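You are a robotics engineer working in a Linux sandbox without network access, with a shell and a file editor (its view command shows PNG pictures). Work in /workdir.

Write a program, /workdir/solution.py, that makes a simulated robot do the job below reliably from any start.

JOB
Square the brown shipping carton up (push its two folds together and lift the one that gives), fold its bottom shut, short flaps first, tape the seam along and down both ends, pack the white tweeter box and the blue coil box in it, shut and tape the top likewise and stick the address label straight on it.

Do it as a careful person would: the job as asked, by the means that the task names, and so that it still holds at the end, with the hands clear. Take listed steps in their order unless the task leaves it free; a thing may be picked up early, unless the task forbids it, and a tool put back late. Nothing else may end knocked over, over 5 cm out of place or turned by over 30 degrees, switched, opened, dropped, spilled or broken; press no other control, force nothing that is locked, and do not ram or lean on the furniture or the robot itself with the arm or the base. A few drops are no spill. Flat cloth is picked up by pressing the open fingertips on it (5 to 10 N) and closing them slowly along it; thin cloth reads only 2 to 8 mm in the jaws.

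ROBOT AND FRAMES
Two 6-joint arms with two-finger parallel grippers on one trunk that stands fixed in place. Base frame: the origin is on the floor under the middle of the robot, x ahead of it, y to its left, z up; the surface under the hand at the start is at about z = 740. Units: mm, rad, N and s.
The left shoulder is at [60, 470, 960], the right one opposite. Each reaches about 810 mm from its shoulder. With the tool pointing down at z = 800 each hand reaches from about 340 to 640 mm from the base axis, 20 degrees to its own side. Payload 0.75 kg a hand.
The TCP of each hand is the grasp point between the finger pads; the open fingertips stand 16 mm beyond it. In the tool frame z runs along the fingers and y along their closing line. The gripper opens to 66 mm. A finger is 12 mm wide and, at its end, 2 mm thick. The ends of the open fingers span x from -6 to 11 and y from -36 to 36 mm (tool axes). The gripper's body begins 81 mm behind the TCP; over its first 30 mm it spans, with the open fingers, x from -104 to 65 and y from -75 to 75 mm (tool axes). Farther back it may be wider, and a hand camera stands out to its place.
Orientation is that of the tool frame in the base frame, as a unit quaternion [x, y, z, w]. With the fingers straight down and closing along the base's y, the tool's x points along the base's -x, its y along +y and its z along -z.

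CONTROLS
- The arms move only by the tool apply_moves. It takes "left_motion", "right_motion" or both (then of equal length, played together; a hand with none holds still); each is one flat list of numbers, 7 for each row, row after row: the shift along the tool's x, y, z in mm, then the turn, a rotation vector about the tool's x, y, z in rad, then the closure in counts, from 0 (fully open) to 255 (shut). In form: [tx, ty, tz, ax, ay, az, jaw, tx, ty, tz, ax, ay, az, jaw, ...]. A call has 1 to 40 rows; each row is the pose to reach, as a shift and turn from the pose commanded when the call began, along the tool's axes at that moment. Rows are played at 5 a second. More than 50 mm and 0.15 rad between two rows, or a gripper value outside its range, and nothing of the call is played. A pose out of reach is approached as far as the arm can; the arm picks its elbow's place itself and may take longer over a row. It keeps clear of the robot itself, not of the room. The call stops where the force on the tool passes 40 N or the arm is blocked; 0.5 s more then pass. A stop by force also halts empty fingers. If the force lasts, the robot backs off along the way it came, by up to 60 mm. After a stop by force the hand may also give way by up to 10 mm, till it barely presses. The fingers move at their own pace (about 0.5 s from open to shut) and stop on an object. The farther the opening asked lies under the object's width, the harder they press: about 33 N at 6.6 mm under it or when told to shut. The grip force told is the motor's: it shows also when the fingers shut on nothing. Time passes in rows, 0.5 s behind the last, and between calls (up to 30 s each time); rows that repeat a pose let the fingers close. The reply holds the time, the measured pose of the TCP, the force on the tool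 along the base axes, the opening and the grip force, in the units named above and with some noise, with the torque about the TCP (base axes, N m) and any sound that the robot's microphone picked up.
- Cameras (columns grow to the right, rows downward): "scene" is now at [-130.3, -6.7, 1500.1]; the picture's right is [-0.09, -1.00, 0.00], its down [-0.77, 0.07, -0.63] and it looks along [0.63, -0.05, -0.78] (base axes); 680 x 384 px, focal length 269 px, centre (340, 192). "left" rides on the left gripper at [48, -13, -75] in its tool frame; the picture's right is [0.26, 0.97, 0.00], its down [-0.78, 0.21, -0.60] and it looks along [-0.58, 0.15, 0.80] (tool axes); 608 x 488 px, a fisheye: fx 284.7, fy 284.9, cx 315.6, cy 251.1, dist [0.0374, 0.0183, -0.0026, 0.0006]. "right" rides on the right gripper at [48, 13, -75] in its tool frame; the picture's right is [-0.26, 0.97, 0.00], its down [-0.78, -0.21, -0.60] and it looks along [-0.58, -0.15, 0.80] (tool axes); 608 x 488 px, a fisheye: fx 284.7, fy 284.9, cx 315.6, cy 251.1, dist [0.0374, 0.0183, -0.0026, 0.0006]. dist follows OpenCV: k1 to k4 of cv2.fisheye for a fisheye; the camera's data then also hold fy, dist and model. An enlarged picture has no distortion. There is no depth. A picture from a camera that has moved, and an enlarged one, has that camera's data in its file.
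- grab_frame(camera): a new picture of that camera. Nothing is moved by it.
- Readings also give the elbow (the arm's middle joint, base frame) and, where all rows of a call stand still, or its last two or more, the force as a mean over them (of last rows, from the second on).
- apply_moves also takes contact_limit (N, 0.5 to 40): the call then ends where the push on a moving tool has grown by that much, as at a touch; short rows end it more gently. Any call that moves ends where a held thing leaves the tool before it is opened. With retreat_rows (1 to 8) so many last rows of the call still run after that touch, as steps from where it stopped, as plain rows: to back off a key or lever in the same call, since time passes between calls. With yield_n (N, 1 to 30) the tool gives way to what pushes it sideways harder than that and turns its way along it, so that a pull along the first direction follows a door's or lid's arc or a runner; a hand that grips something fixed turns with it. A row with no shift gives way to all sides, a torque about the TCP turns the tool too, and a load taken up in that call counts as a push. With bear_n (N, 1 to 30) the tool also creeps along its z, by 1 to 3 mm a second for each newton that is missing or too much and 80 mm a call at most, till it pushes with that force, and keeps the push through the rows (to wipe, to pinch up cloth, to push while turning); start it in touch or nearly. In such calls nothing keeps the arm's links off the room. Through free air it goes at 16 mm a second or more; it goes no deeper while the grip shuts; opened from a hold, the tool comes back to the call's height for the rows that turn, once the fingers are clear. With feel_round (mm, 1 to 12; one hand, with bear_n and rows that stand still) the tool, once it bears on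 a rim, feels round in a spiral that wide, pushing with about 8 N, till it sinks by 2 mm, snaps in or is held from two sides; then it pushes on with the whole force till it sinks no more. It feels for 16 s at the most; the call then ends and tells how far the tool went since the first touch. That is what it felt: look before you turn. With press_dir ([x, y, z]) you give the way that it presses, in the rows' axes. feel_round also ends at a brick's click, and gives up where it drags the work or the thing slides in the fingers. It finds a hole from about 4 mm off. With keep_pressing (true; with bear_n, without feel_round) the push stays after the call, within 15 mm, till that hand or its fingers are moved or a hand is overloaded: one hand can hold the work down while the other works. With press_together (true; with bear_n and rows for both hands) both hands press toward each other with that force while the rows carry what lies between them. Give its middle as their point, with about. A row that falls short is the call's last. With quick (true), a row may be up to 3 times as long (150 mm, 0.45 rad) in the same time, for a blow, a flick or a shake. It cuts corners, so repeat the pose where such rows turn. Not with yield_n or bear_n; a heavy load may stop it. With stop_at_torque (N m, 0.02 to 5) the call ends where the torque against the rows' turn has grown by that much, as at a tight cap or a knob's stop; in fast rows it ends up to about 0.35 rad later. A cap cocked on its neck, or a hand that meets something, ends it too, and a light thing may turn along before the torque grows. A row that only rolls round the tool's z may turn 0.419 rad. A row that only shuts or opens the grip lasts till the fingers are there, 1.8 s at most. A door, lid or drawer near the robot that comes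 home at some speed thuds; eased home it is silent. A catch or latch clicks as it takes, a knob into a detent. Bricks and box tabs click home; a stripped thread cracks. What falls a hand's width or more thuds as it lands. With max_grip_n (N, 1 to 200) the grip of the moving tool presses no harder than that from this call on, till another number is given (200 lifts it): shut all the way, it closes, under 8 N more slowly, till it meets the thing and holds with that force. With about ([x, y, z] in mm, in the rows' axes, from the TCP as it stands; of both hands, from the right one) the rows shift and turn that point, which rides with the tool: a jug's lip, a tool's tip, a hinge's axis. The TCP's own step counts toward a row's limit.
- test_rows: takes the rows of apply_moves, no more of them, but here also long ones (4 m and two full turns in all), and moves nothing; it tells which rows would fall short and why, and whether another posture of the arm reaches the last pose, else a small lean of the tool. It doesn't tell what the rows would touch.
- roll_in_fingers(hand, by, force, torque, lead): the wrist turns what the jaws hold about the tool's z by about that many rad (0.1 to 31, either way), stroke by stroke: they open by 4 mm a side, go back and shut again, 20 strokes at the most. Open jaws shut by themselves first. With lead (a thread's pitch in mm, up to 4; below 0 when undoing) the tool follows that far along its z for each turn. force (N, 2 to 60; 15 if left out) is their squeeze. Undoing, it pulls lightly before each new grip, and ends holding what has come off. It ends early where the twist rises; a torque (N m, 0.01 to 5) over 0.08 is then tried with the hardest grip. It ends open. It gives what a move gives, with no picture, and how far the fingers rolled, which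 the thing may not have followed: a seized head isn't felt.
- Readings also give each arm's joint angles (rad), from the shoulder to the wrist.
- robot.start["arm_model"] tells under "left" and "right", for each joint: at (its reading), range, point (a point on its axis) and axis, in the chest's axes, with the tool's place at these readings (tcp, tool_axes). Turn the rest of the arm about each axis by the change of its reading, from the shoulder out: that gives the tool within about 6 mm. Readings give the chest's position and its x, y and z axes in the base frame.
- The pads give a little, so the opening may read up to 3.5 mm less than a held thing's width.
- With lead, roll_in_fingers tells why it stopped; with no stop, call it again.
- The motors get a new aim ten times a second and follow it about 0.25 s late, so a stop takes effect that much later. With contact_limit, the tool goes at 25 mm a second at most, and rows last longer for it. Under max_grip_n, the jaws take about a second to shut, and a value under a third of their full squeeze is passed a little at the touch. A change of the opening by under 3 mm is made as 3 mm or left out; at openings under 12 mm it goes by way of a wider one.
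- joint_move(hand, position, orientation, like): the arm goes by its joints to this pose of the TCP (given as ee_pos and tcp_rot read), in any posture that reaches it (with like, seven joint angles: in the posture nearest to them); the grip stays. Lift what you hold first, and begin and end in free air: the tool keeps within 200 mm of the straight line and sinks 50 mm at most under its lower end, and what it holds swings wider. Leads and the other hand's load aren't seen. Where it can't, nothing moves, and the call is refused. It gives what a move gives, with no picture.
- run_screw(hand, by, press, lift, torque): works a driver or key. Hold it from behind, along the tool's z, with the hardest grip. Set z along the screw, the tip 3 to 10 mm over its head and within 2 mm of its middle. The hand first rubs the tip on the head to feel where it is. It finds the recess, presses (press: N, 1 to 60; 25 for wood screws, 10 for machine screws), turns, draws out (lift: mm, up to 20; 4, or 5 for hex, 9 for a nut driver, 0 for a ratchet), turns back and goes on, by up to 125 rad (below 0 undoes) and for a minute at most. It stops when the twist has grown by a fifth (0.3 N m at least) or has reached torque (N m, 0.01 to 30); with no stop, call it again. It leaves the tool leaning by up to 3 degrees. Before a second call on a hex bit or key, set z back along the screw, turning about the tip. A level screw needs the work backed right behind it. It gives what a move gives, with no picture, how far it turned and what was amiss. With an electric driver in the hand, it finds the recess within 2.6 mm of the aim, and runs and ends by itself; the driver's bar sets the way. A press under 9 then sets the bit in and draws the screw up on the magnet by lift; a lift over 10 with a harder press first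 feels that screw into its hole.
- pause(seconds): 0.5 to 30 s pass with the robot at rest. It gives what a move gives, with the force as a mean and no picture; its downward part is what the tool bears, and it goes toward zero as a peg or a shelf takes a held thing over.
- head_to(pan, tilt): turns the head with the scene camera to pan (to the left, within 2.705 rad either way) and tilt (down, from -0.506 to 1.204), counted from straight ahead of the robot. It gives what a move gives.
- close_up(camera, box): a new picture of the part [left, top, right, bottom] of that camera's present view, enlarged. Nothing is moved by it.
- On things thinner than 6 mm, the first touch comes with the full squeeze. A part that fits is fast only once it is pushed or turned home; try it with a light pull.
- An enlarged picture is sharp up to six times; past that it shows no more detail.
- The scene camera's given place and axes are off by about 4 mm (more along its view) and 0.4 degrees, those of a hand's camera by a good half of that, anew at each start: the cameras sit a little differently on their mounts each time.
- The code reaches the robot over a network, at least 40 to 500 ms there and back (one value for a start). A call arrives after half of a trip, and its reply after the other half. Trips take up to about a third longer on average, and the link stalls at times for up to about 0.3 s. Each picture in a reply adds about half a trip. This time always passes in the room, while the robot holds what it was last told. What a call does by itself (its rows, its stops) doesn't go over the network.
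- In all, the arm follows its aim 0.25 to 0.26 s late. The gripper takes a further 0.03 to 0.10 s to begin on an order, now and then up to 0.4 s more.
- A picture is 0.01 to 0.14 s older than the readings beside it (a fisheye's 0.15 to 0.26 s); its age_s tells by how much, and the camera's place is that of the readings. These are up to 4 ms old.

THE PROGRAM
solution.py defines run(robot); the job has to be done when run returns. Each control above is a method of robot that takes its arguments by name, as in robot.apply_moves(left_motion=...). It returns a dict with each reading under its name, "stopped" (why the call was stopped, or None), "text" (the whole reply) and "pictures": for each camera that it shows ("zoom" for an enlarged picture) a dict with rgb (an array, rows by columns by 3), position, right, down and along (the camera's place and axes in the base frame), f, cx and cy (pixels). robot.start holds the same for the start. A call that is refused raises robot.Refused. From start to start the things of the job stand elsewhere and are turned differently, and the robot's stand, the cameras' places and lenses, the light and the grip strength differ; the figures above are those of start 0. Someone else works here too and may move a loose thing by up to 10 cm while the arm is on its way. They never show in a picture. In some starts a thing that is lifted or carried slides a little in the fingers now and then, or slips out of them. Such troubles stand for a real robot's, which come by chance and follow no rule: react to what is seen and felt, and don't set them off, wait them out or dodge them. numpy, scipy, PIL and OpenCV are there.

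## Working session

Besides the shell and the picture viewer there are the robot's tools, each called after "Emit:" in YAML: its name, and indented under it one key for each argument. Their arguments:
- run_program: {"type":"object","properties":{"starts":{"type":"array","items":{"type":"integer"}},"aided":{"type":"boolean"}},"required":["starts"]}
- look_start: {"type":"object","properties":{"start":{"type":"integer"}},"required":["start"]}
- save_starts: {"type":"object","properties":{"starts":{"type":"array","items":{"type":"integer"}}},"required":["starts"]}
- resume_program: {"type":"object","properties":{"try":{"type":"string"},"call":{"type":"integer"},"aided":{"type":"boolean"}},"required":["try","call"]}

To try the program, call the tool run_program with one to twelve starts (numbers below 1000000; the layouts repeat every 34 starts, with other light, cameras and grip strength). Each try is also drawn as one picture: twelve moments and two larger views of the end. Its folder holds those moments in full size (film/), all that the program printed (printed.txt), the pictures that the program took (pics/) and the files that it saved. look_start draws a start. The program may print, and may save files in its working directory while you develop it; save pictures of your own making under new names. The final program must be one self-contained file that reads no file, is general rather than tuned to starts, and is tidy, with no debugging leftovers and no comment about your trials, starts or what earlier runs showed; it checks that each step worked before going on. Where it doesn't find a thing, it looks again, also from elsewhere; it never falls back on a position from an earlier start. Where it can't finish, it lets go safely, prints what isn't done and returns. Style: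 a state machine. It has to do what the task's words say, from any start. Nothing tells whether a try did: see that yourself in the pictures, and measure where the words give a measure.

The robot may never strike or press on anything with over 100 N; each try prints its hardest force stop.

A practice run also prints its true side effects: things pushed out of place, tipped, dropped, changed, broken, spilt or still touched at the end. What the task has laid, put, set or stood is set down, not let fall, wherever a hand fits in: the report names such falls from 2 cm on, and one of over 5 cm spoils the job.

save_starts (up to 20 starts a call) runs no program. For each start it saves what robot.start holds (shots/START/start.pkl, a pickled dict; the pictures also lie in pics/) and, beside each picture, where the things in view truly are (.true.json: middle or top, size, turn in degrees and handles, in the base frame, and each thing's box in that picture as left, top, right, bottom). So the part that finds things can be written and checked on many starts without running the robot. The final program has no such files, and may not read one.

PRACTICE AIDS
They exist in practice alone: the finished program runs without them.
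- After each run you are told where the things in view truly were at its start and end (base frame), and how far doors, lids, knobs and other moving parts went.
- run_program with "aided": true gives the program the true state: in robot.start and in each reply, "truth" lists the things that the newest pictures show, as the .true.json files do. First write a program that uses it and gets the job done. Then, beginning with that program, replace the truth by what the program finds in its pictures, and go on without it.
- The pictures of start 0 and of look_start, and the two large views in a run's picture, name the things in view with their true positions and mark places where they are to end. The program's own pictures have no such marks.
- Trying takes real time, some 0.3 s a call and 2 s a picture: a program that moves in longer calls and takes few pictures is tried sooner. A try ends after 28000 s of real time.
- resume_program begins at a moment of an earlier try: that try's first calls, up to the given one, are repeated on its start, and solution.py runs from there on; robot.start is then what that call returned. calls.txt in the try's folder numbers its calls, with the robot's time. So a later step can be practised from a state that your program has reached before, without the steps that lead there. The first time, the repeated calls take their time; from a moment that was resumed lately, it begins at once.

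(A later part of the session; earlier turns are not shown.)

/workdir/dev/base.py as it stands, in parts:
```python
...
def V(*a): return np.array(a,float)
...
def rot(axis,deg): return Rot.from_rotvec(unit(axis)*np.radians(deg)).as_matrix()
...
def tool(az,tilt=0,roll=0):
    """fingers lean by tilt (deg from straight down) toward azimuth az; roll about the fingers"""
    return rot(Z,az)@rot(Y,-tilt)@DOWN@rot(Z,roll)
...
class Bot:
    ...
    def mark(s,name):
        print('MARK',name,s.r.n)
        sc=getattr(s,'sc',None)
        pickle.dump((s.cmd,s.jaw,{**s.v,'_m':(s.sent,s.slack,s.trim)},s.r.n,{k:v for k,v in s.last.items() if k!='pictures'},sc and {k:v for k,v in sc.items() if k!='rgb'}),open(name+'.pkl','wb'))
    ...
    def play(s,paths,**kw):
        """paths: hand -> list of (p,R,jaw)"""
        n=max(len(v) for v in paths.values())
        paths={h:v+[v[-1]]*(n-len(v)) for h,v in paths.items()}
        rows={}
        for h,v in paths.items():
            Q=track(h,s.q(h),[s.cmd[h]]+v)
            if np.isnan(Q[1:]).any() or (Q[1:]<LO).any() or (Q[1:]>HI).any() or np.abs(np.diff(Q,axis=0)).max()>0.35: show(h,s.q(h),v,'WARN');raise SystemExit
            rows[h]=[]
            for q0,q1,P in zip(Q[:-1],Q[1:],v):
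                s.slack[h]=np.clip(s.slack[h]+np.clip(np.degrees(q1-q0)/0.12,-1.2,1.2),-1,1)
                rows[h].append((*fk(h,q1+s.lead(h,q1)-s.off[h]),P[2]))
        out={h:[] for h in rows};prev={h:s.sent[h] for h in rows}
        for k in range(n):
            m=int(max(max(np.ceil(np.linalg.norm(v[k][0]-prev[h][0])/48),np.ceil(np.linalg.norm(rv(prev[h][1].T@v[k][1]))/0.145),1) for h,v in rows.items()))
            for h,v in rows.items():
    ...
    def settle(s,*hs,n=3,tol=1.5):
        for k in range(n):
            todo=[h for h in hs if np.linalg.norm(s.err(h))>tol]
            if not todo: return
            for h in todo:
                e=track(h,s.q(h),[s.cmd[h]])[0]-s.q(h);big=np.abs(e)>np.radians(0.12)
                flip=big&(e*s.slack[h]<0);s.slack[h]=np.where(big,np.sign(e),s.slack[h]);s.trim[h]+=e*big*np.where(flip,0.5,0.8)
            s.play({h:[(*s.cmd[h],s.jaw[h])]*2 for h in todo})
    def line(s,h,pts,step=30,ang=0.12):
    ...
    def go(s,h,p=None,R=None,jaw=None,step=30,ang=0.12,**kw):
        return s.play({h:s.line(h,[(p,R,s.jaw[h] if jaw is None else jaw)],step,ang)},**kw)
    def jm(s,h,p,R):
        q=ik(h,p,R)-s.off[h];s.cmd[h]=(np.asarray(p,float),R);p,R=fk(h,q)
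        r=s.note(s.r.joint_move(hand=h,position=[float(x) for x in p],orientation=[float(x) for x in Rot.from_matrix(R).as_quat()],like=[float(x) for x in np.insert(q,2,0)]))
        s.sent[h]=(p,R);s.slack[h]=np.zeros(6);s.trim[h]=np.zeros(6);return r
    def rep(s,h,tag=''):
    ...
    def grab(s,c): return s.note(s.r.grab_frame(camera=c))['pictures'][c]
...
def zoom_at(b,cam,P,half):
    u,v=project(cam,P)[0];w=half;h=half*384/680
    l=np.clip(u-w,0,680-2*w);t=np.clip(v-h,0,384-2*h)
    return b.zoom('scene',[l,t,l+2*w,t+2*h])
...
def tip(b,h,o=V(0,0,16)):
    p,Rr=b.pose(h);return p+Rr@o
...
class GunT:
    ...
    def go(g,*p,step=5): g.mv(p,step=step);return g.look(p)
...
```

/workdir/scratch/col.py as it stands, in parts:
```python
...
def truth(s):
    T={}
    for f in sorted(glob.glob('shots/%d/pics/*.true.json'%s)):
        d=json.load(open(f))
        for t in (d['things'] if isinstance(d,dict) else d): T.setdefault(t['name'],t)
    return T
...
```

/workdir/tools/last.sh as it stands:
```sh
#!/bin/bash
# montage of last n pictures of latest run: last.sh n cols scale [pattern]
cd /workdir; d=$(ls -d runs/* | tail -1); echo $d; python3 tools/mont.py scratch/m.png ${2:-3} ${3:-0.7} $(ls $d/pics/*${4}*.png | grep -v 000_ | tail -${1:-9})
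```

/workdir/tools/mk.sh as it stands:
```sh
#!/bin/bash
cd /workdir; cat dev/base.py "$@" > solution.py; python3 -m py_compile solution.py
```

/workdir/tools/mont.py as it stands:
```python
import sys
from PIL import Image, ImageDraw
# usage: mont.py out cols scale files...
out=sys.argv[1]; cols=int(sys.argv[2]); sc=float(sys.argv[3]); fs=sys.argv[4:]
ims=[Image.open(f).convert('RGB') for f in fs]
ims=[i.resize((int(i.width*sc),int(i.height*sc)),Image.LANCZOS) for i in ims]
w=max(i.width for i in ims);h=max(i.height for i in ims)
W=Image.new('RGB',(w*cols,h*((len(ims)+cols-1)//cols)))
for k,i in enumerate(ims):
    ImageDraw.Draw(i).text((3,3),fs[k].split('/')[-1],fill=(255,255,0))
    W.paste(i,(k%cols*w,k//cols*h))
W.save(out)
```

Emit:
run_program:
  starts: [27]
  aided: true

```text
start 27: the program ran to its end; ended at 65 s after 40 calls; force stops 0; side effects: ship label is still touched; picture: runs/078_start27/film.png
truly, at the start (base frame, mm): brown shipping carton middle [383.0, -249.0, 742.0], turned -73.0 degrees; white tweeter box middle [339.0, 22.0, 769.0], turned 93.0 degrees; brown shipping carton inside top [340.0, -262.0, 818.0], turned -73.0 degrees; blue coil box middle [330.0, 111.0, 765.0], turned 97.0 degrees; address label middle [507.0, 14.0, 815.0], turned -123.0 degrees; orange parts tray middle [335.0, 66.0, 746.0], turned 95.0 degrees; label feeder middle [529.0, -1.0, 777.0], turned -123.0 degrees; brown shipping carton back wall middle [427.0, -392.0, 751.0], turned to 178.0 degrees (shut 90.0, open 0.0); brown shipping carton back top flap middle [512.0, -365.0, 751.0], turned to 0.0 degrees (shut 90.0, open 0.0); brown shipping carton back bottom flap middle [343.0, -418.0, 751.0], turned to 0.0 degrees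 (shut 90.0, open 0.0); brown shipping carton left top flap middle [453.0, -190.0, 748.0], turned to 0.0 degrees (shut 90.0, open 0.0); brown shipping carton left wall middle [372.0, -215.0, 748.0], turned to 2.0 degrees (shut 90.0, open 0.0); brown shipping carton front top flap middle [467.0, -222.0, 742.0], turned to 0.0 degrees (shut 90.0, open 0.0); brown shipping carton front bottom flap middle [298.0, -275.0, 742.0], turned to 0.0 degrees (shut 90.0, open 0.0); red tape gun middle [460.0, -595.0, 769.0], turned 10.0 degrees; brown shipping carton left bottom flap middle [291.0, -241.0, 748.0], turned to 0.0 degrees (shut 90.0, open 0.0)
truly, at the end (base frame, mm): white tweeter box middle [339.0, 22.0, 769.0], turned 93.0 degrees; brown shipping carton inside top [340.0, -262.0, 818.0], turned -73.0 degrees; blue coil box middle [330.0, 111.0, 765.0], turned 97.0 degrees; address label middle [470.0, 38.0, 926.0], turned -123.0 degrees; label feeder middle [529.0, -1.0, 777.0], turned -123.0 degrees; orange parts tray middle [335.0, 66.0, 746.0], turned 95.0 degrees; brown shipping carton left top flap middle [453.0, -190.0, 748.0], turned to 0.0 degrees (shut 90.0, open 0.0); brown shipping carton left wall middle [372.0, -215.0, 748.0], turned to 2.0 degrees (shut 90.0, open 0.0); brown shipping carton front top flap middle [467.0, -222.0, 742.0], turned to 0.0 degrees (shut 90.0, open 0.0); red grille cloth middle [736.0, 57.0, 761.0], its own corners [[753.0, 146.0, 741.0], [817.0, 49.0, 741.0], [637.0, 3.0, 741.0], [668.0, 51.0, 777.0]], 23% lying open; red tape gun middle [460.0, -595.0, 769.0], turned 10.0 degrees; brown shipping carton left bottom flap middle [291.0, -241.0, 748.0], turned to 0.0 degrees (shut 90.0, open 0.0); brown shipping carton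 back bottom flap middle [343.0, -418.0, 751.0], turned to 0.0 degrees (shut 90.0, open 0.0); brown shipping carton front bottom flap middle [298.0, -275.0, 742.0], turned to 0.0 degrees (shut 90.0, open 0.0); brown shipping carton back wall middle [427.0, -392.0, 751.0], turned to 178.0 degrees (shut 90.0, open 0.0)
truly, parts that move: brown shipping carton back wall turns from 90 (shut) to 0 (open) degrees: 178 at the start, 178 to 178 on the way, 178 at the end; brown shipping carton back top flap turns from 90 (shut) to 0 (open) degrees: 0 at the start, 0 to 0 on the way, 0 at the end; brown shipping carton back bottom flap turns from 90 (shut) to 0 (open) degrees: 0 at the start, 0 to 0 on the way, 0 at the end; brown shipping carton left top flap turns from 90 (shut) to 0 (open) degrees: 0 at the start, 0 to 0 on the way, 0 at the end; brown shipping carton left wall turns from 90 (shut) to 0 (open) degrees: 2 at the start, 2 to 2 on the way, 2 at the end; brown shipping carton front top flap turns from 90 (shut) to 0 (open) degrees: 0 at the start, 0 to 0 on the way, 0 at the end; brown shipping carton front bottom flap turns from 90 (shut) to 0 (open) degrees: 0 at the start, 0 to 0 on the way, 0 at the end; brown shipping carton left bottom flap turns from 90 (shut) to 0 (open) degrees: 0 at the start, 0 to 0 on the way, 0 at the end
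start [ 0.8  0.2 -0.3] [-0.11, 0.33, -0.57, 0.13, 0.34, -0.07] [ 1.  1. -1. -1.  1.  1.]
down [-0.6  0.1 -2.1] [0.06, 0.29, -0.25, -0.07, 0.33, -0.03] [ 1. -1.  1.  1. -1. -1.]
down [-0.2 -1.2  1.1] [0.06, 0.23, -0.63, -0.02, 0.37, -0.1] [ 1.  1.  1.  1. -1. -1.]
up [ 0.5 -0.2 -7.5] [0.06, 0.35, 0.66, -0.24, -0.76, -0.03] [ 1.  -0.6 -1.  -1.   1.   1. ]
down [-1.1 -1.1  1.4] [0.17, -0.06, -0.12, -0.14, -0.04, -0.1] [ 1.  1.  1.  1. -1. -1.]
in [-1.  -2.6 -0.7] [0.22, 0.46, -0.68, -0.04, 0.27, 0.17] [-1. -1.  1.  1. -1. -1.]
out [-0.2  0.9  0.5] [0.0, -0.4, 0.68, -0.02, -0.44, -0.22] [ 1.  1. -1. -1.  1.  1.]
up [ 0.8 -0.1  0.1] [0.06, 0.04, -0.11, -0.38, -0.06, 0.33] [ 1.  1. -1. -1.  1.  1.]
jm [  0.8   2.2 -11.1] [-0.23, 0.04, 1.78, 0.25, -0.52, -0.42] [0. 0. 0. 0. 0. 0.]
clock: 24.6|left_ee_pos: [331.4, -104.9, 1002.3]|left_tcp_rot: [0.0, 0.971, -0.238, -0.019]|left_ft_force: [-15.8, 28.5, -8.5]|left_moment: [-0.1, 0.01, -0.05]|left_finger_gap: 66.0|left_grasp_force: 
down [  1.    1.9 -16.4] [-0.11, 1.27, 0.32, -0.18, 0.05, -0.14] [ 0. -1.  1.  1. -1. -1.]
down [  0.1   2.3 -12.2] [-0.11, 1.03, 0.05, -0.02, 0.25, 0.18] [ 0.  1.  1.  1. -1. -1.]
up [  0.8   1.3 -15. ] [-0.11, 1.38, -0.14, -0.07, 0.33, 0.03] [ 0.  -0.6 -1.  -1.   1.   1. ]
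down [ -1.3   1.4 -13. ] [0.0, 1.2, -0.12, 0.09, 0.37, 0.01] [ 0.  1.  1.  1. -1. -1.]
in [ -1.8   1.7 -14.8] [-0.01, 1.38, 0.13, 0.25, 0.15, -0.23] [-1. -1.  1.  1. -1. -1.]
out [ -0.8   3.1 -15.1] [-0.11, 0.74, 1.2, 0.26, -0.67, 0.01] [ 1.  1. -1. -1.  1.  1.]
up [ -0.1   0.3 -14.9] [0.0, 0.5, 1.61, 0.02, -0.75, -0.07] [ 1.  1. -1. -1.  1.  1.]
pre [ 0.   0.5 -1.7] [0.03, 0.14, -0.16, 1.05, -0.21, -0.75] [ 0.7 -1.  -1.   1.  -1.  -1. ]
at [ 0.3 -1.1  5.4] [0.14, -0.49, 0.1, -0.01, 0.43, 0.13] [-1.  1. -1.  1. -1. -1.]
at [[507.0, 14.0, 815.0], [76.0, 114.0, 0.0], -123.0, 0, [814.0, 816.0]] [459.8  43.7 828.9] 29.9
shut [[509.0, 12.0, 825.0], [76.0, 114.0, 0.0], -123.0, 0, [815.0, 834.0]] [462.   42.3 833.7] 0.0
up20 [[502.0, 17.0, 830.0], [76.0, 114.0, 0.0], -123.0, 13, [815.0, 844.0]] [456.   45.8 844.4] 0.0
 l p [456.   45.8 844.4] err [ 0.7 -1.7  1. ] [-0.2 -0.6  0.3] F [ 10.2 -11.9 -11.3] gap 0.0
up60 [[490.0, 25.0, 850.0], [76.0, 114.0, 0.0], -123.0, 40, [815.0, 884.0]] [451.9  49.9 884.3] 0.0
 l p [451.9  49.9 884.3] err [ 0.8 -0.4  0.9] [-0.1 -0.4  0.2] F [ 7.7 -9.5 -8.6] gap 0.0
up140 [[470.0, 38.0, 926.0], [76.0, 114.0, 0.0], -123.0, 44, [888.0, 964.0]] [435.1  62.2 963.3] 0.0
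MARK label 40
```

```bash
cd /workdir
tools/last.sh 6 3 0.9
```

```text
runs/078_start27
```

View /workdir/scratch/m.png

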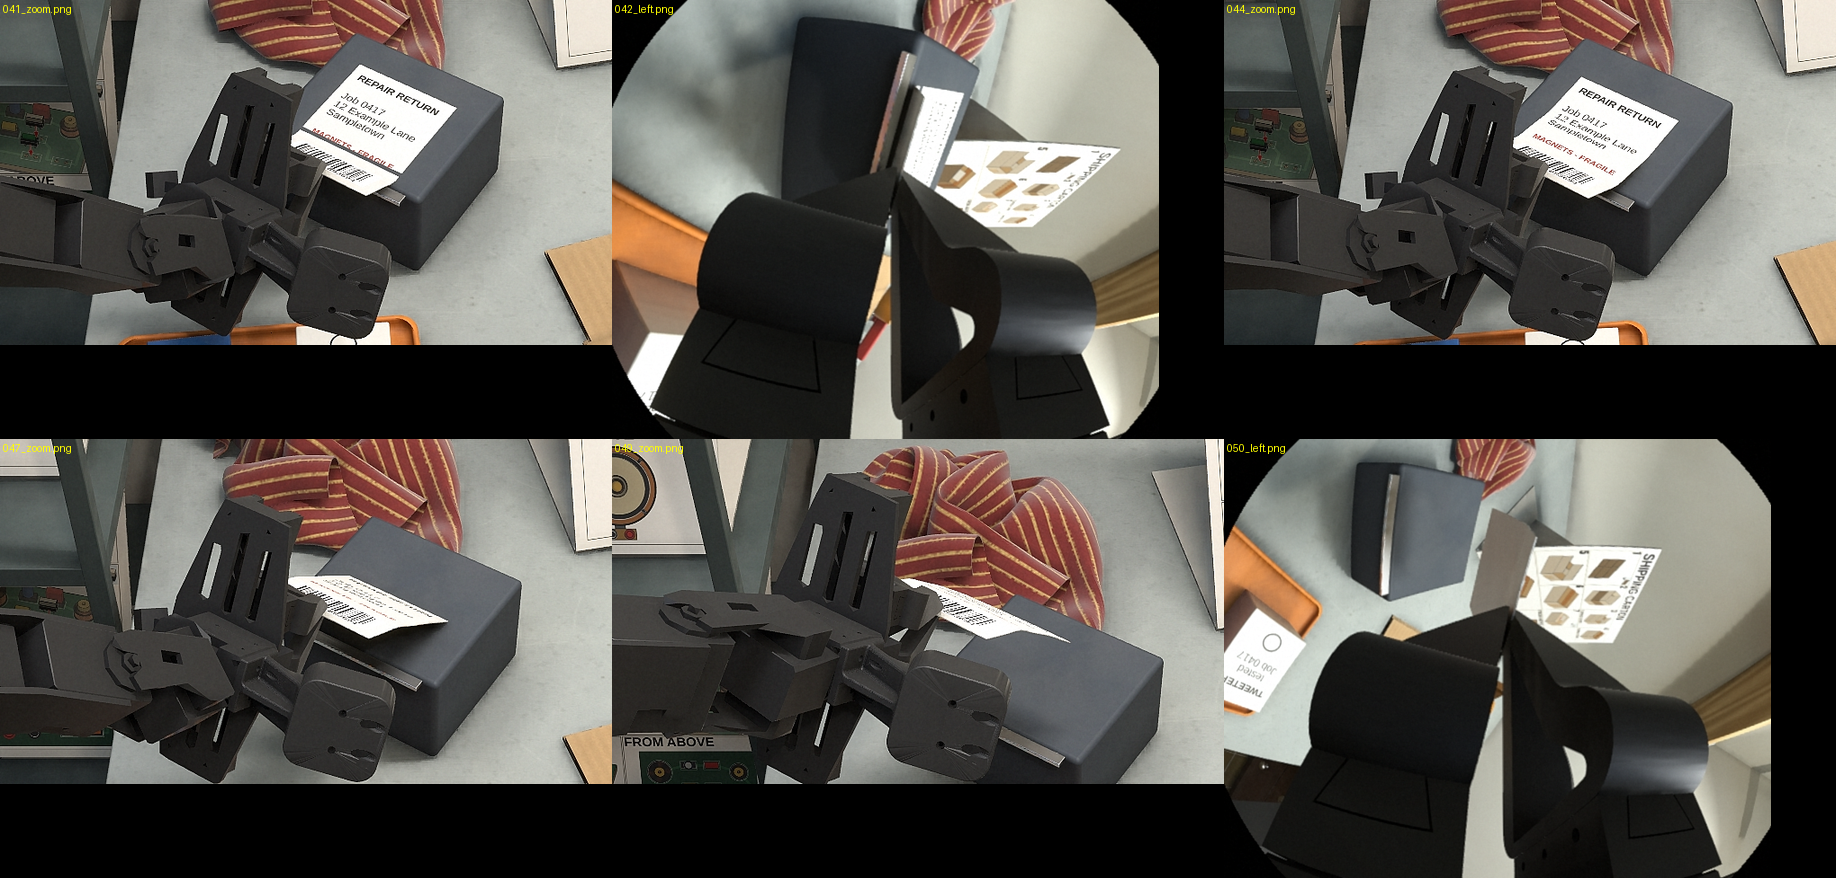

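```bash
cd /workdir; sed -i "s/s.sent\[h\]=(p,R);s.slack\[h\]=np.zeros(6);s.trim/s.sent[h]=fk(h,s.q(h)-s.off[h]);s.slack[h]=np.zeros(6);s.trim/" dev/base.py; cat > dev/e49.py <<'EOF'
def run(robot):
    b=Bot(robot,'078_start27/label');L,R='left','right';c=b.grab('scene')
    az=-73;d=rot(Z,az)@X;Rr=tool(az,54,90);tg=V(400,-200,750)
    def look(tag):
        b.truth={};zoom_at(b,c,tg-d*20,57);t=b.truth.get('address label');print(tag,t and [v for k,v in t.items() if k not in('name','size')],tip(b,L),b.last['left_finger_gap'])
    def P(a,z,j=255): return (tg+d*a+Z*z-Rr[:,2]*16,Rr,j)
    b.play({L:b.line(L,[P(-43,180),P(-23,100)],step=20)});b.settle(L);look('pre')
    for a,z in ((-20,70),(-27,50),(-37,30),(-41,15),(-43,7)):
        b.play({L:b.line(L,[P(a,z)],step=4)});look((a,z))
    b.play({L:[P(-43,9,215)]*4});look('open');b.grab(L)
    for a,z in ((-52,10),(-65,12),(-90,25),(-120,70)):
        b.play({L:b.line(L,[P(a,z,215)],step=4)});look((a,z))
    b.mark('laid')
    Rr=tool(az,25,0)
    b.play({L:b.line(L,[P(-60,70),P(0,30)],step=15)});b.settle(L)
    b.play({L:b.line(L,[P(0,-3),P(-50,-3),P(-50,30),P(0,30),P(0,-3),P(50,-3),P(50,40),P(-50,100)],step=5)});look('smooth')
EOF
tools/mk.sh dev/e49.py; python3 tools/mock.py 27 078_start27/label | tail -1
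```

```text
WARN l min [  54.   18.   57.  -84.    8. -132.] max [ 60.  54. 104.  36.  24.   4.] step 25 
```

Emit:
resume_program:
  try: "078_start27"
  call: 40
  aided: true

```text
start 27: the program ran to its end; ended at 66 s after 1 calls; force stops 0; side effects: ship label is still touched; picture: runs/079_start27/film.png
truly, at the start (base frame, mm): brown shipping carton middle [383.0, -249.0, 742.0], turned -73.0 degrees; white tweeter box middle [339.0, 22.0, 769.0], turned 93.0 degrees; brown shipping carton inside top [340.0, -262.0, 818.0], turned -73.0 degrees; blue coil box middle [330.0, 111.0, 765.0], turned 97.0 degrees; address label middle [507.0, 14.0, 815.0], turned -123.0 degrees; orange parts tray middle [335.0, 66.0, 746.0], turned 95.0 degrees; label feeder middle [529.0, -1.0, 777.0], turned -123.0 degrees; brown shipping carton back wall middle [427.0, -392.0, 751.0], turned to 178.0 degrees (shut 90.0, open 0.0); brown shipping carton back top flap middle [512.0, -365.0, 751.0], turned to 0.0 degrees (shut 90.0, open 0.0); brown shipping carton back bottom flap middle [343.0, -418.0, 751.0], turned to 0.0 degrees (shut 90.0, open 0.0); brown shipping carton left top flap middle [453.0, -190.0, 748.0], turned to 0.0 degrees (shut 90.0, open 0.0); brown shipping carton left wall middle [372.0, -215.0, 748.0], turned to 2.0 degrees (shut 90.0, open 0.0); brown shipping carton front top flap middle [467.0, -222.0, 742.0], turned to 0.0 degrees (shut 90.0, open 0.0); brown shipping carton front bottom flap middle [298.0, -275.0, 742.0], turned to 0.0 degrees (shut 90.0, open 0.0); red tape gun middle [460.0, -595.0, 769.0], turned 10.0 degrees; brown shipping carton left bottom flap middle [291.0, -241.0, 748.0], turned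 to 0.0 degrees (shut 90.0, open 0.0)
truly, at the end (base frame, mm): white tweeter box middle [339.0, 22.0, 769.0], turned 93.0 degrees; brown shipping carton inside top [340.0, -262.0, 818.0], turned -73.0 degrees; blue coil box middle [330.0, 111.0, 765.0], turned 97.0 degrees; address label middle [470.0, 38.0, 926.0], turned -123.0 degrees; label feeder middle [529.0, -1.0, 777.0], turned -123.0 degrees; orange parts tray middle [335.0, 66.0, 746.0], turned 95.0 degrees; brown shipping carton left top flap middle [453.0, -190.0, 748.0], turned to 0.0 degrees (shut 90.0, open 0.0); brown shipping carton left wall middle [372.0, -215.0, 748.0], turned to 2.0 degrees (shut 90.0, open 0.0); brown shipping carton front top flap middle [467.0, -222.0, 742.0], turned to 0.0 degrees (shut 90.0, open 0.0); red grille cloth middle [736.0, 57.0, 761.0], its own corners [[753.0, 146.0, 741.0], [817.0, 49.0, 741.0], [637.0, 3.0, 741.0], [668.0, 51.0, 777.0]], 23% lying open; red tape gun middle [460.0, -595.0, 769.0], turned 10.0 degrees; brown shipping carton left bottom flap middle [291.0, -241.0, 748.0], turned to 0.0 degrees (shut 90.0, open 0.0); brown shipping carton back bottom flap middle [343.0, -418.0, 751.0], turned to 0.0 degrees (shut 90.0, open 0.0); brown shipping carton front bottom flap middle [298.0, -275.0, 742.0], turned to 0.0 degrees (shut 90.0, open 0.0); brown shipping carton back wall middle [427.0, -392.0, 751.0], turned to 178.0 degrees (shut 90.0, open 0.0)
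truly, parts that move: brown shipping carton back wall turns from 90 (shut) to 0 (open) degrees: 178 at the start, 178 to 178 on the way, 178 at the end; brown shipping carton back top flap turns from 90 (shut) to 0 (open) degrees: 0 at the start, 0 to 0 on the way, 0 at the end; brown shipping carton back bottom flap turns from 90 (shut) to 0 (open) degrees: 0 at the start, 0 to 0 on the way, 0 at the end; brown shipping carton left top flap turns from 90 (shut) to 0 (open) degrees: 0 at the start, 0 to 0 on the way, 0 at the end; brown shipping carton left wall turns from 90 (shut) to 0 (open) degrees: 2 at the start, 2 to 2 on the way, 2 at the end; brown shipping carton front top flap turns from 90 (shut) to 0 (open) degrees: 0 at the start, 0 to 0 on the way, 0 at the end; brown shipping carton front bottom flap turns from 90 (shut) to 0 (open) degrees: 0 at the start, 0 to 0 on the way, 0 at the end; brown shipping carton left bottom flap turns from 90 (shut) to 0 (open) degrees: 0 at the start, 0 to 0 on the way, 0 at the end
WARN l min [  54.   18.   57.  -84.    8. -132.] max [ 60.  54. 104.  36.  24.   4.] step 25
```

```bash
cd /workdir; sed -i "s/az=-73;/az=-105;/; s/tg=V(400,-200,750)/tg=V(390,-225,750)/; s/\[P(-43,180),P(-23,100)\]/[(V(400,-60,1000),tool(-60,30,90)),(V(400,-130,960),tool(-105,35,90)),P(-23,100)]/" dev/e49.py; tools/mk.sh dev/e49.py; python3 tools/mock.py 27 078_start27/label | tail -1
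```

```text
WARN l min [  54.   17.   29.  -59.   17. -123.] max [ 57.  52. 102.  18.  71. -22.] step 26 NAN
```

```bash
cd /workdir; sed -i "s/tg=V(390,-225,750)/tg=V(375,-200,750)/; s/(V(400,-60,1000),tool(-60,30,90)),(V(400,-130,960),tool(-105,35,90))/(V(370,-20,980),tool(-60,30,90)),(V(360,-100,920),tool(-105,35,90))/" dev/e49.py; tools/mk.sh dev/e49.py; python3 tools/mock.py 27 078_start27/label | tail -1
```

```text
WARN l min [  53.   16.   22.  -59.   16. -159.] max [ 57.  72. 103.  49.  64. -23.] step 28 
```

```bash
cd /workdir; sed -i "s/Rr=tool(az,25,0)/Rr=tool(az,40,90)/" dev/e49.py; sed -i "s/.max()>0.35: show/.max()>0.6: show/" dev/base.py; tools/mk.sh dev/e49.py; python3 tools/mock.py 27 078_start27/label | tail -1
```

```text
WARN l min [  53.   16.   22.  -59.   16. -159.] max [ 57.  72. 103.  49.  64. -23.] step 28 
```

```bash
cd /workdir; sed -i "s/az=-105;/az=-40;/; s/tg=V(375,-200,750)/tg=V(400,-215,750)/; s/(V(370,-20,980),tool(-60,30,90)),(V(360,-100,920),tool(-105,35,90)),//" dev/e49.py; tools/mk.sh dev/e49.py; python3 tools/mock.py 27 078_start27/label | tail -1
```

```text
WARN l min [ 71.  49.  29. -65.  30. -48.] max [ 76.  68.  72. -25.  50.  -4.] step 12 NAN
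```

```bash
cd /workdir; python3 - <<'EOF'
s=open('dev/e49.py').read()
i=s.index("    Rr=tool(az,40,90)")
s=s[:i]+"""    b.go(L,V(300,100,1000),tool(-40,30,90));Rr=tool(40,15,0)
    b.play({R:b.line(R,[(V(400,-350,1000),Rr,255),P(0,30)],step=20)});b.settle(R)
    b.play({R:b.line(R,[P(0,-3),P(-50,-3),P(-50,30),P(0,30),P(0,-3),P(50,-3),P(50,40),(V(400,-400,1000),Rr)],step=5)});look('smooth')
"""
open('dev/e49.py','w').write(s)
EOF
tools/mk.sh dev/e49.py; python3 tools/mock.py 27 078_start27/label | tail -1
```

```text
mock ok, calls 36
```

Emit:
resume_program:
  try: "078_start27"
  call: 40
  aided: true

```text
start 27: the program ran to its end; ended at 130 s after 35 calls; force stops 0; side effects: none; picture: runs/080_start27/film.png
truly, at the start (base frame, mm): brown shipping carton middle [383.0, -249.0, 742.0], turned -73.0 degrees; white tweeter box middle [339.0, 22.0, 769.0], turned 93.0 degrees; brown shipping carton inside top [340.0, -262.0, 818.0], turned -73.0 degrees; blue coil box middle [330.0, 111.0, 765.0], turned 97.0 degrees; address label middle [507.0, 14.0, 815.0], turned -123.0 degrees; orange parts tray middle [335.0, 66.0, 746.0], turned 95.0 degrees; label feeder middle [529.0, -1.0, 777.0], turned -123.0 degrees; brown shipping carton back wall middle [427.0, -392.0, 751.0], turned to 178.0 degrees (shut 90.0, open 0.0); brown shipping carton back top flap middle [512.0, -365.0, 751.0], turned to 0.0 degrees (shut 90.0, open 0.0); brown shipping carton back bottom flap middle [343.0, -418.0, 751.0], turned to 0.0 degrees (shut 90.0, open 0.0); brown shipping carton left top flap middle [453.0, -190.0, 748.0], turned to 0.0 degrees (shut 90.0, open 0.0); brown shipping carton left wall middle [372.0, -215.0, 748.0], turned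 to 2.0 degrees (shut 90.0, open 0.0); brown shipping carton front top flap middle [467.0, -222.0, 742.0], turned to 0.0 degrees (shut 90.0, open 0.0); brown shipping carton front bottom flap middle [298.0, -275.0, 742.0], turned to 0.0 degrees (shut 90.0, open 0.0); red tape gun middle [460.0, -595.0, 769.0], turned 10.0 degrees; brown shipping carton left bottom flap middle [291.0, -241.0, 748.0], turned to 0.0 degrees (shut 90.0, open 0.0)
truly, at the end (base frame, mm): brown shipping carton middle [350.0, -195.0, 742.0], turned -68.0 degrees; white tweeter box middle [338.0, 27.0, 769.0], turned 94.0 degrees; brown shipping carton inside top [308.0, -212.0, 818.0], turned -68.0 degrees; blue coil box middle [328.0, 117.0, 765.0], turned 98.0 degrees; address label middle [364.0, -160.0, 751.0], turned -125.0 degrees; brown shipping carton back wall middle [406.0, -334.0, 751.0], turned to 178.0 degrees (shut 90.0, open 0.0); brown shipping carton back bottom flap middle [324.0, -367.0, 751.0], turned to 0.0 degrees (shut 90.0, open 0.0); orange parts tray middle [333.0, 72.0, 746.0], turned 96.0 degrees; brown shipping carton back top flap middle [488.0, -301.0, 751.0], turned to 0.2 degrees (shut 90.0, open 0.0); red tape gun middle [460.0, -595.0, 769.0], turned 10.0 degrees; brown shipping carton front bottom flap middle [267.0, -229.0, 742.0], turned to 0.3 degrees (shut 90.0, open 0.0); label feeder middle [529.0, -1.0, 777.0], turned -123.0 degrees; brown shipping carton left wall middle [336.0, -163.0, 748.0], turned to 2.0 degrees (shut 90.0, open 0.0); brown shipping carton left bottom flap middle [258.0, -195.0, 748.0], turned to 0.1 degrees (shut 90.0, open 0.0); brown shipping carton front top flap middle [432.0, -162.0, 742.0], turned to 0.3 degrees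 (shut 90.0, open 0.0); brown shipping carton left top flap middle [415.0, -131.0, 748.0], turned to 0.1 degrees (shut 90.0, open 0.0)
truly, parts that move: brown shipping carton back wall turns from 90 (shut) to 0 (open) degrees: 178 at the start, 178 to 178 on the way, 178 at the end; brown shipping carton back top flap turns from 90 (shut) to 0 (open) degrees: 0 at the start, 0 to 0.2 on the way, 0.2 at the end; brown shipping carton back bottom flap turns from 90 (shut) to 0 (open) degrees: 0 at the start, 0 to 0 on the way, 0 at the end; brown shipping carton left top flap turns from 90 (shut) to 0 (open) degrees: 0 at the start, 0 to 0.1 on the way, 0.1 at the end; brown shipping carton left wall turns from 90 (shut) to 0 (open) degrees: 2 at the start, 2 to 2 on the way, 2 at the end; brown shipping carton front top flap turns from 90 (shut) to 0 (open) degrees: 0 at the start, 0 to 0.3 on the way, 0.3 at the end; brown shipping carton front bottom flap turns from 90 (shut) to 0 (open) degrees: 0 at the start, 0 to 0.3 on the way, 0.3 at the end; brown shipping carton left bottom flap turns from 90 (shut) to 0 (open) degrees: 0 at the start, 0 to 0.1 on the way, 0.1 at the end
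pre [[403.0, -218.0, 814.0], -130.0, 48, [773.0, 854.0]] [ 381.4 -199.3  846.1] 0.0
(-20, 70) [[407.0, -223.0, 790.0], -130.0, 44, [752.0, 828.0]] [ 383.2 -202.   819.4] 0.0
(-27, 50) [[410.0, -221.0, 779.0], -130.0, 28, [752.0, 806.0]] [ 379.4 -196.8  797.4] 0.0
(-37, 30) [[404.0, -217.0, 769.0], -130.0, 15, [752.0, 786.0]] [ 373.  -190.6  778.7] 0.0
(-41, 15) [[402.0, -216.0, 764.0], -129.0, 1, [752.0, 776.0]] [ 368.9 -189.6  767.2] 0.0
(-43, 7) [[401.0, -216.0, 761.0], -129.0, 2, [749.0, 773.0]] [ 367.9 -189.8  763.2] 0.0
open [[399.0, -214.0, 756.0], -129.0, 2, [749.0, 764.0]] [ 366.5 -188.6  759.3] 10.0
(-52, 10) [[394.0, -207.0, 755.0], -128.0, 2, [749.0, 761.0]] [ 360.9 -181.9  758.1] 10.0
(-65, 12) [[386.0, -197.0, 757.0], -126.0, 2, [749.0, 765.0]] [ 351.6 -172.6  759.4] 10.0
(-90, 25) [[368.0, -177.0, 766.0], -122.0, 0, [755.0, 778.0]] [ 333.5 -156.3  774.1] 10.0
(-120, 70) [[339.0, -150.0, 751.0], -117.0, 2, [748.0, 753.0]] [ 309.1 -138.   818.5] 10.0
MARK laid 67
smooth [[364.0, -160.0, 751.0], -125.0, 2, [748.0, 753.0]] [304.6  97.8 988.7] 10.0
```

```bash
cd /workdir; tools/last.sh 12 3 0.85 zoom
```

```text
runs/080_start27
```

View /workdir/scratch/m.png

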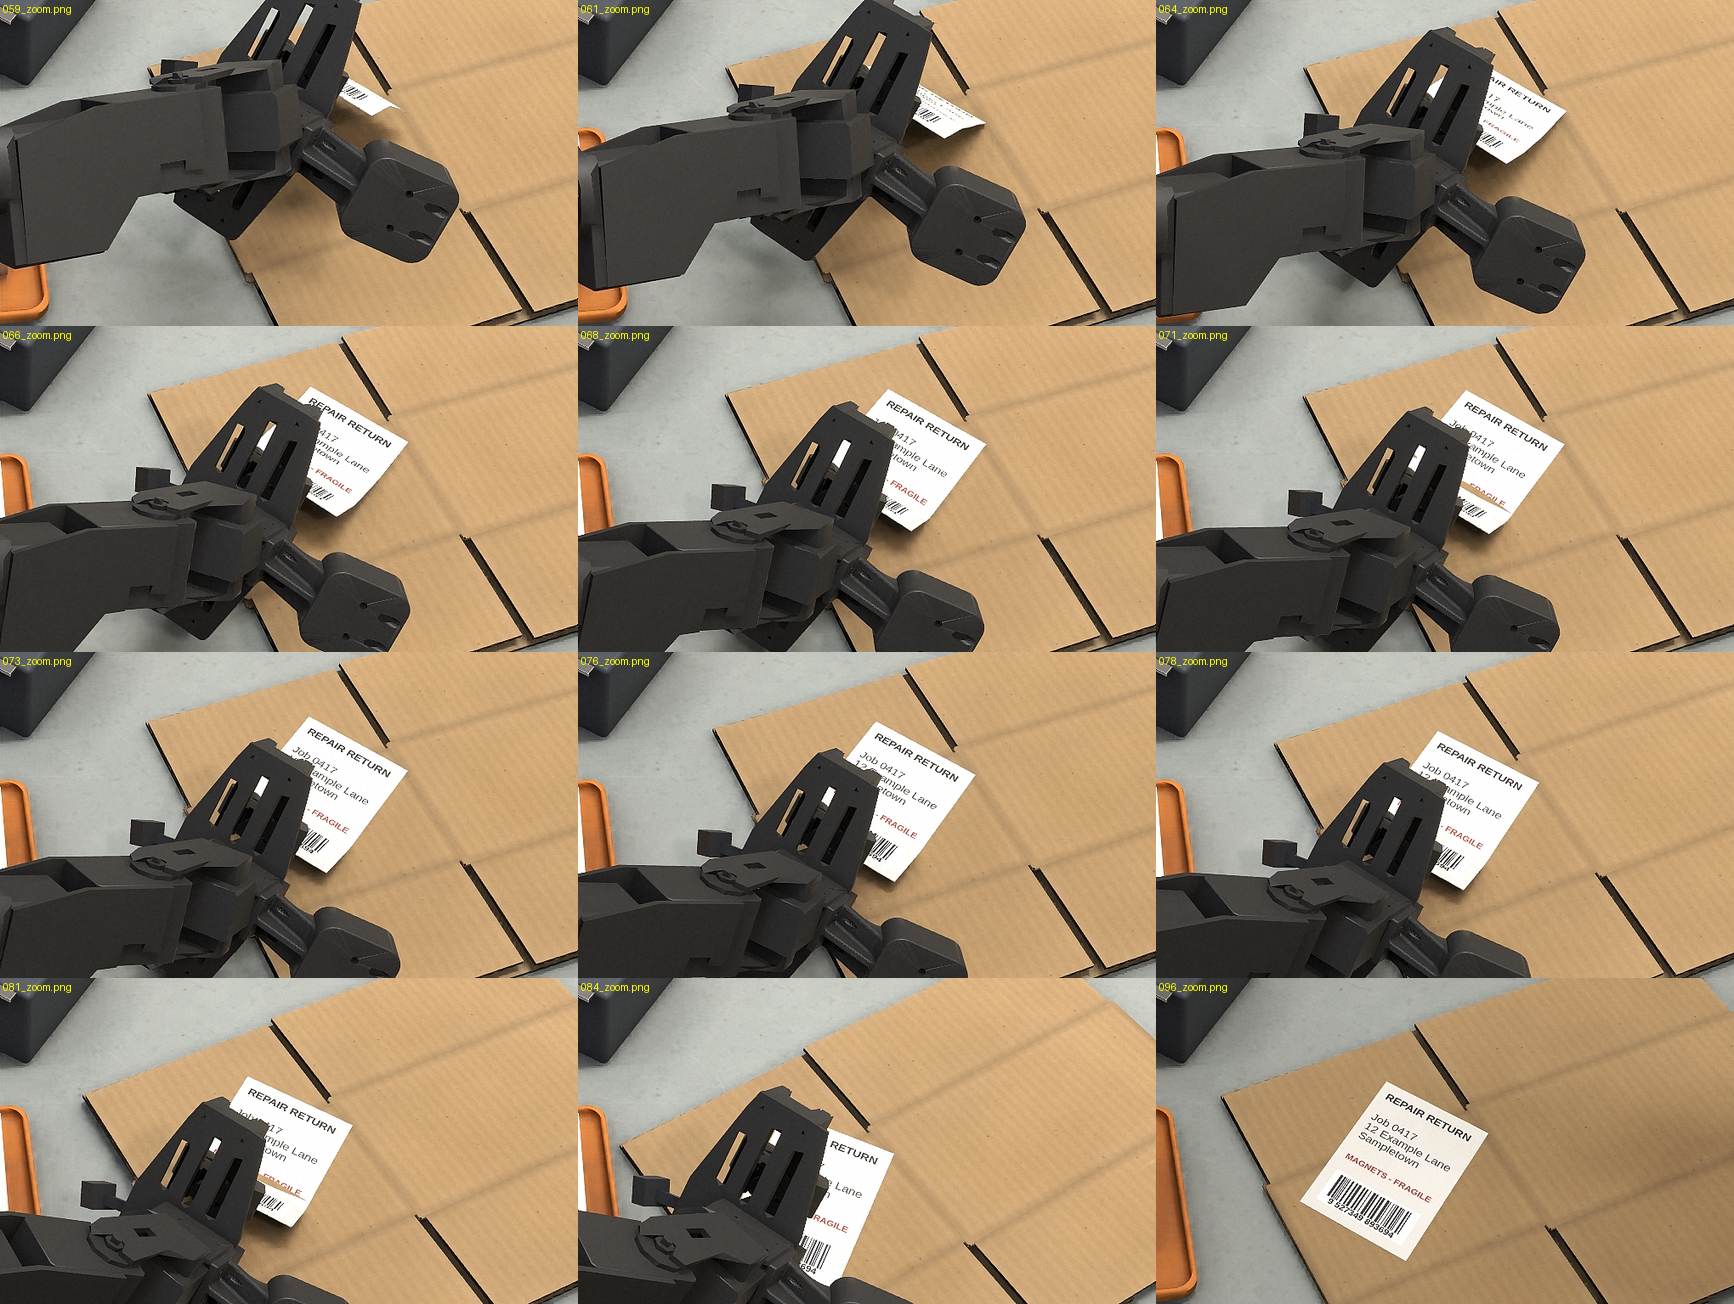

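```bash
cd /workdir
python3 - <<'EOF'
import pickle,json
last=pickle.load(open('/workdir/runs/072_start27/packed.pkl','rb'))[4]
for t in last['truth']: print(t['name'][6:],{k:v for k,v in t.items() if k in('centre','size','yaw','now','foot_top_z','top')})
print([k for k in last])
for t in json.load(open('/workdir/shots/25/pics/000_scene.true.json'))['things']: print(t['name'][6:],{k:v for k,v in t.items() if k in('centre','size','yaw','foot_top_z','top','handles')})
EOF
ls runs/*/pics/*.png | wc -l; du -sh runs; df -h /workdir | tail -1
```

```text
shipping carton {'centre': [247.0, -241.0, 792.0], 'size': [220.0, 101.0, 4.0], 'yaw': 86.0, 'foot_top_z': [742.0, 843.0]}
tweeter box {'centre': [345.0, -245.0, 768.0], 'size': [56.0, 75.0, 48.0], 'yaw': 86.0, 'foot_top_z': [744.0, 792.0]}
oil box {'centre': [346.0, -243.0, 812.0], 'size': [50.0, 85.0, 40.0], 'yaw': 86.0, 'foot_top_z': [792.0, 832.0]}
s label {'centre': [507.0, 14.0, 815.0], 'size': [76.0, 114.0, 0.0], 'yaw': -123.0, 'foot_top_z': [814.0, 816.0]}
shipping carton back top flap {'centre': [401.0, -245.0, 881.0], 'now': -0.5}
shipping carton front top flap {'centre': [246.0, -241.0, 881.0], 'now': -0.4}
shipping carton left top flap {'centre': [316.0, -356.0, 877.0], 'now': -1.0}
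shipping carton right top flap {'centre': [331.0, -133.0, 877.0], 'now': 1.3}
shipping carton back wall {'centre': [400.0, -245.0, 792.0], 'now': 92.4}
shipping carton left wall {'centre': [316.0, -355.0, 792.0], 'now': 87.6}
shipping carton right wall {'centre': [331.0, -132.0, 792.0], 'now': 87.6}
shipping carton back bottom flap {'centre': [362.0, -243.0, 742.0], 'now': 90.1}
shipping carton right bottom flap {'centre': [330.0, -170.0, 748.0], 'now': 94.0}
shipping carton front bottom flap {'centre': [285.0, -244.0, 742.0], 'now': 90.1}
shipping carton left bottom flap {'centre': [317.0, -317.0, 746.0], 'now': 89.8}
 parts tray {'centre': [336.0, 1.0, 746.0], 'size': [190.0, 140.0, 13.0], 'yaw': 95.0, 'foot_top_z': [740.0, 753.0]}
['stopped', 'text', 'clock', 'left_ee_pos', 'left_tcp_rot', 'left_ft_force', 'left_moment', 'left_finger_gap', 'left_grasp_force', 'left_joint angles', 'left_elbow', 'right_ee_pos', 'right_tcp_rot', 'right_ft_force', 'right_moment', 'right_finger_gap', 'right_grasp_force', 'right_joint angles', 'right_elbow', "right joints allow a turn about the tool's z of", 'chest position', 'chest axes', 'head pan, tilt', 'truth']
shipping carton {'centre': [420.0, -355.0, 742.0], 'size': [220.0, 101.0, 4.0], 'yaw': -90.0, 'foot_top_z': [740.0, 743.0]}
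tweeter box {'centre': [311.0, -151.0, 769.0], 'size': [56.0, 75.0, 48.0], 'yaw': 88.0, 'foot_top_z': [745.0, 793.0]}
shipping carton inside {'top': [376.0, -355.0, 818.0], 'size': [208.0, 138.0], 'yaw': -90.0}
oil box {'centre': [311.0, -61.0, 765.0], 'size': [50.0, 85.0, 40.0], 'yaw': 92.0, 'foot_top_z': [745.0, 785.0]}
s label {'centre': [499.0, -25.0, 815.0], 'size': [76.0, 114.0, 0.0], 'yaw': -90.0, 'foot_top_z': [814.0, 816.0]}
 parts tray {'centre': [311.0, -106.0, 746.0], 'size': [190.0, 140.0, 13.0], 'yaw': 90.0, 'foot_top_z': [740.0, 753.0]}
shipping carton back bottom flap {'centre': [331.0, -505.0, 751.0], 'handles': [[302.0, -540.0, 751.0]]}
shipping carton front bottom flap {'centre': [331.0, -355.0, 742.0], 'handles': [[302.0, -319.0, 742.0]]}
shipping carton left bottom flap {'centre': [335.0, -320.0, 748.0], 'handles': [[305.0, -344.0, 749.0]]}
feeder {'centre': [525.0, -25.0, 777.0], 'size': [120.0, 118.0, 75.0], 'yaw': -90.0, 'foot_top_z': [740.0, 815.0]}
shipping carton back wall {'centre': [420.0, -505.0, 751.0]}
shipping carton left wall {'centre': [420.0, -320.0, 748.0]}
shipping carton back top flap {'centre': [509.0, -505.0, 751.0], 'handles': [[539.0, -505.0, 751.0]]}
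shipping carton front top flap {'centre': [509.0, -355.0, 742.0], 'handles': [[539.0, -355.0, 742.0]]}
shipping carton left top flap {'centre': [505.0, -320.0, 748.0], 'handles': [[535.0, -320.0, 748.0]]}
pe gun {'centre': [430.0, -705.0, 769.0], 'size': [307.0, 125.0, 58.0], 'yaw': 5.0, 'foot_top_z': [740.0, 798.0], 'handles': [[338.0, -730.0, 769.0]]}
1115
881M	runs
/dev/vda        252G  2.5G   79G   3% /
```

```bash
cd /workdir; ls runs/056_start27/pics | grep png | tr '\n' ' '; echo; ls runs/003*/pics | grep png | tr '\n' ' '; ls runs/051_start27/pics | grep png | tr '\n' ' '; ls runs/007*/pics | grep png | tr '\n' ' '
```

```text
252_zoom.png 254_zoom.png 261_zoom.png 267_zoom.png 271_zoom.png 277_right.png 280_right.png 282_right.png 284_right.png 285_right.png 288_right.png 291_right.png 293_right.png 295_right.png 297_right.png 299_zoom.png 304_zoom.png 305_zoom.png 
000_left.png 000_right.png 000_scene.png 001_zoom.png 002_zoom.png 003_zoom.png 004_zoom.png 005_zoom.png 006_zoom.png 007_zoom.png 008_zoom.png 009_zoom.png 203_right.png 204_zoom.png 205_right.png 207_right.png 208_right.png 210_right.png 213_right.png 215_right.png 217_right.png 218_right.png 220_right.png 221_right.png 223_right.png 225_right.png 227_right.png 228_zoom.png 230_right.png 231_right.png 233_right.png 234_right.png 237_right.png 239_right.png 240_zoom.png 242_right.png 243_zoom.png 031_zoom.png 033_zoom.png 035_zoom.png 037_zoom.png 040_zoom.png 044_zoom.png 046_zoom.png 
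```

```bash
cd /workdir; python3 tools/mont.py scratch/m.png 3 0.95 runs/003*/pics/004_zoom.png runs/003*/pics/005_zoom.png runs/051_start27/pics/204_zoom.png runs/056_start27/pics/{284_right,295_right,305_zoom}.png
```

```text
(no output)
```

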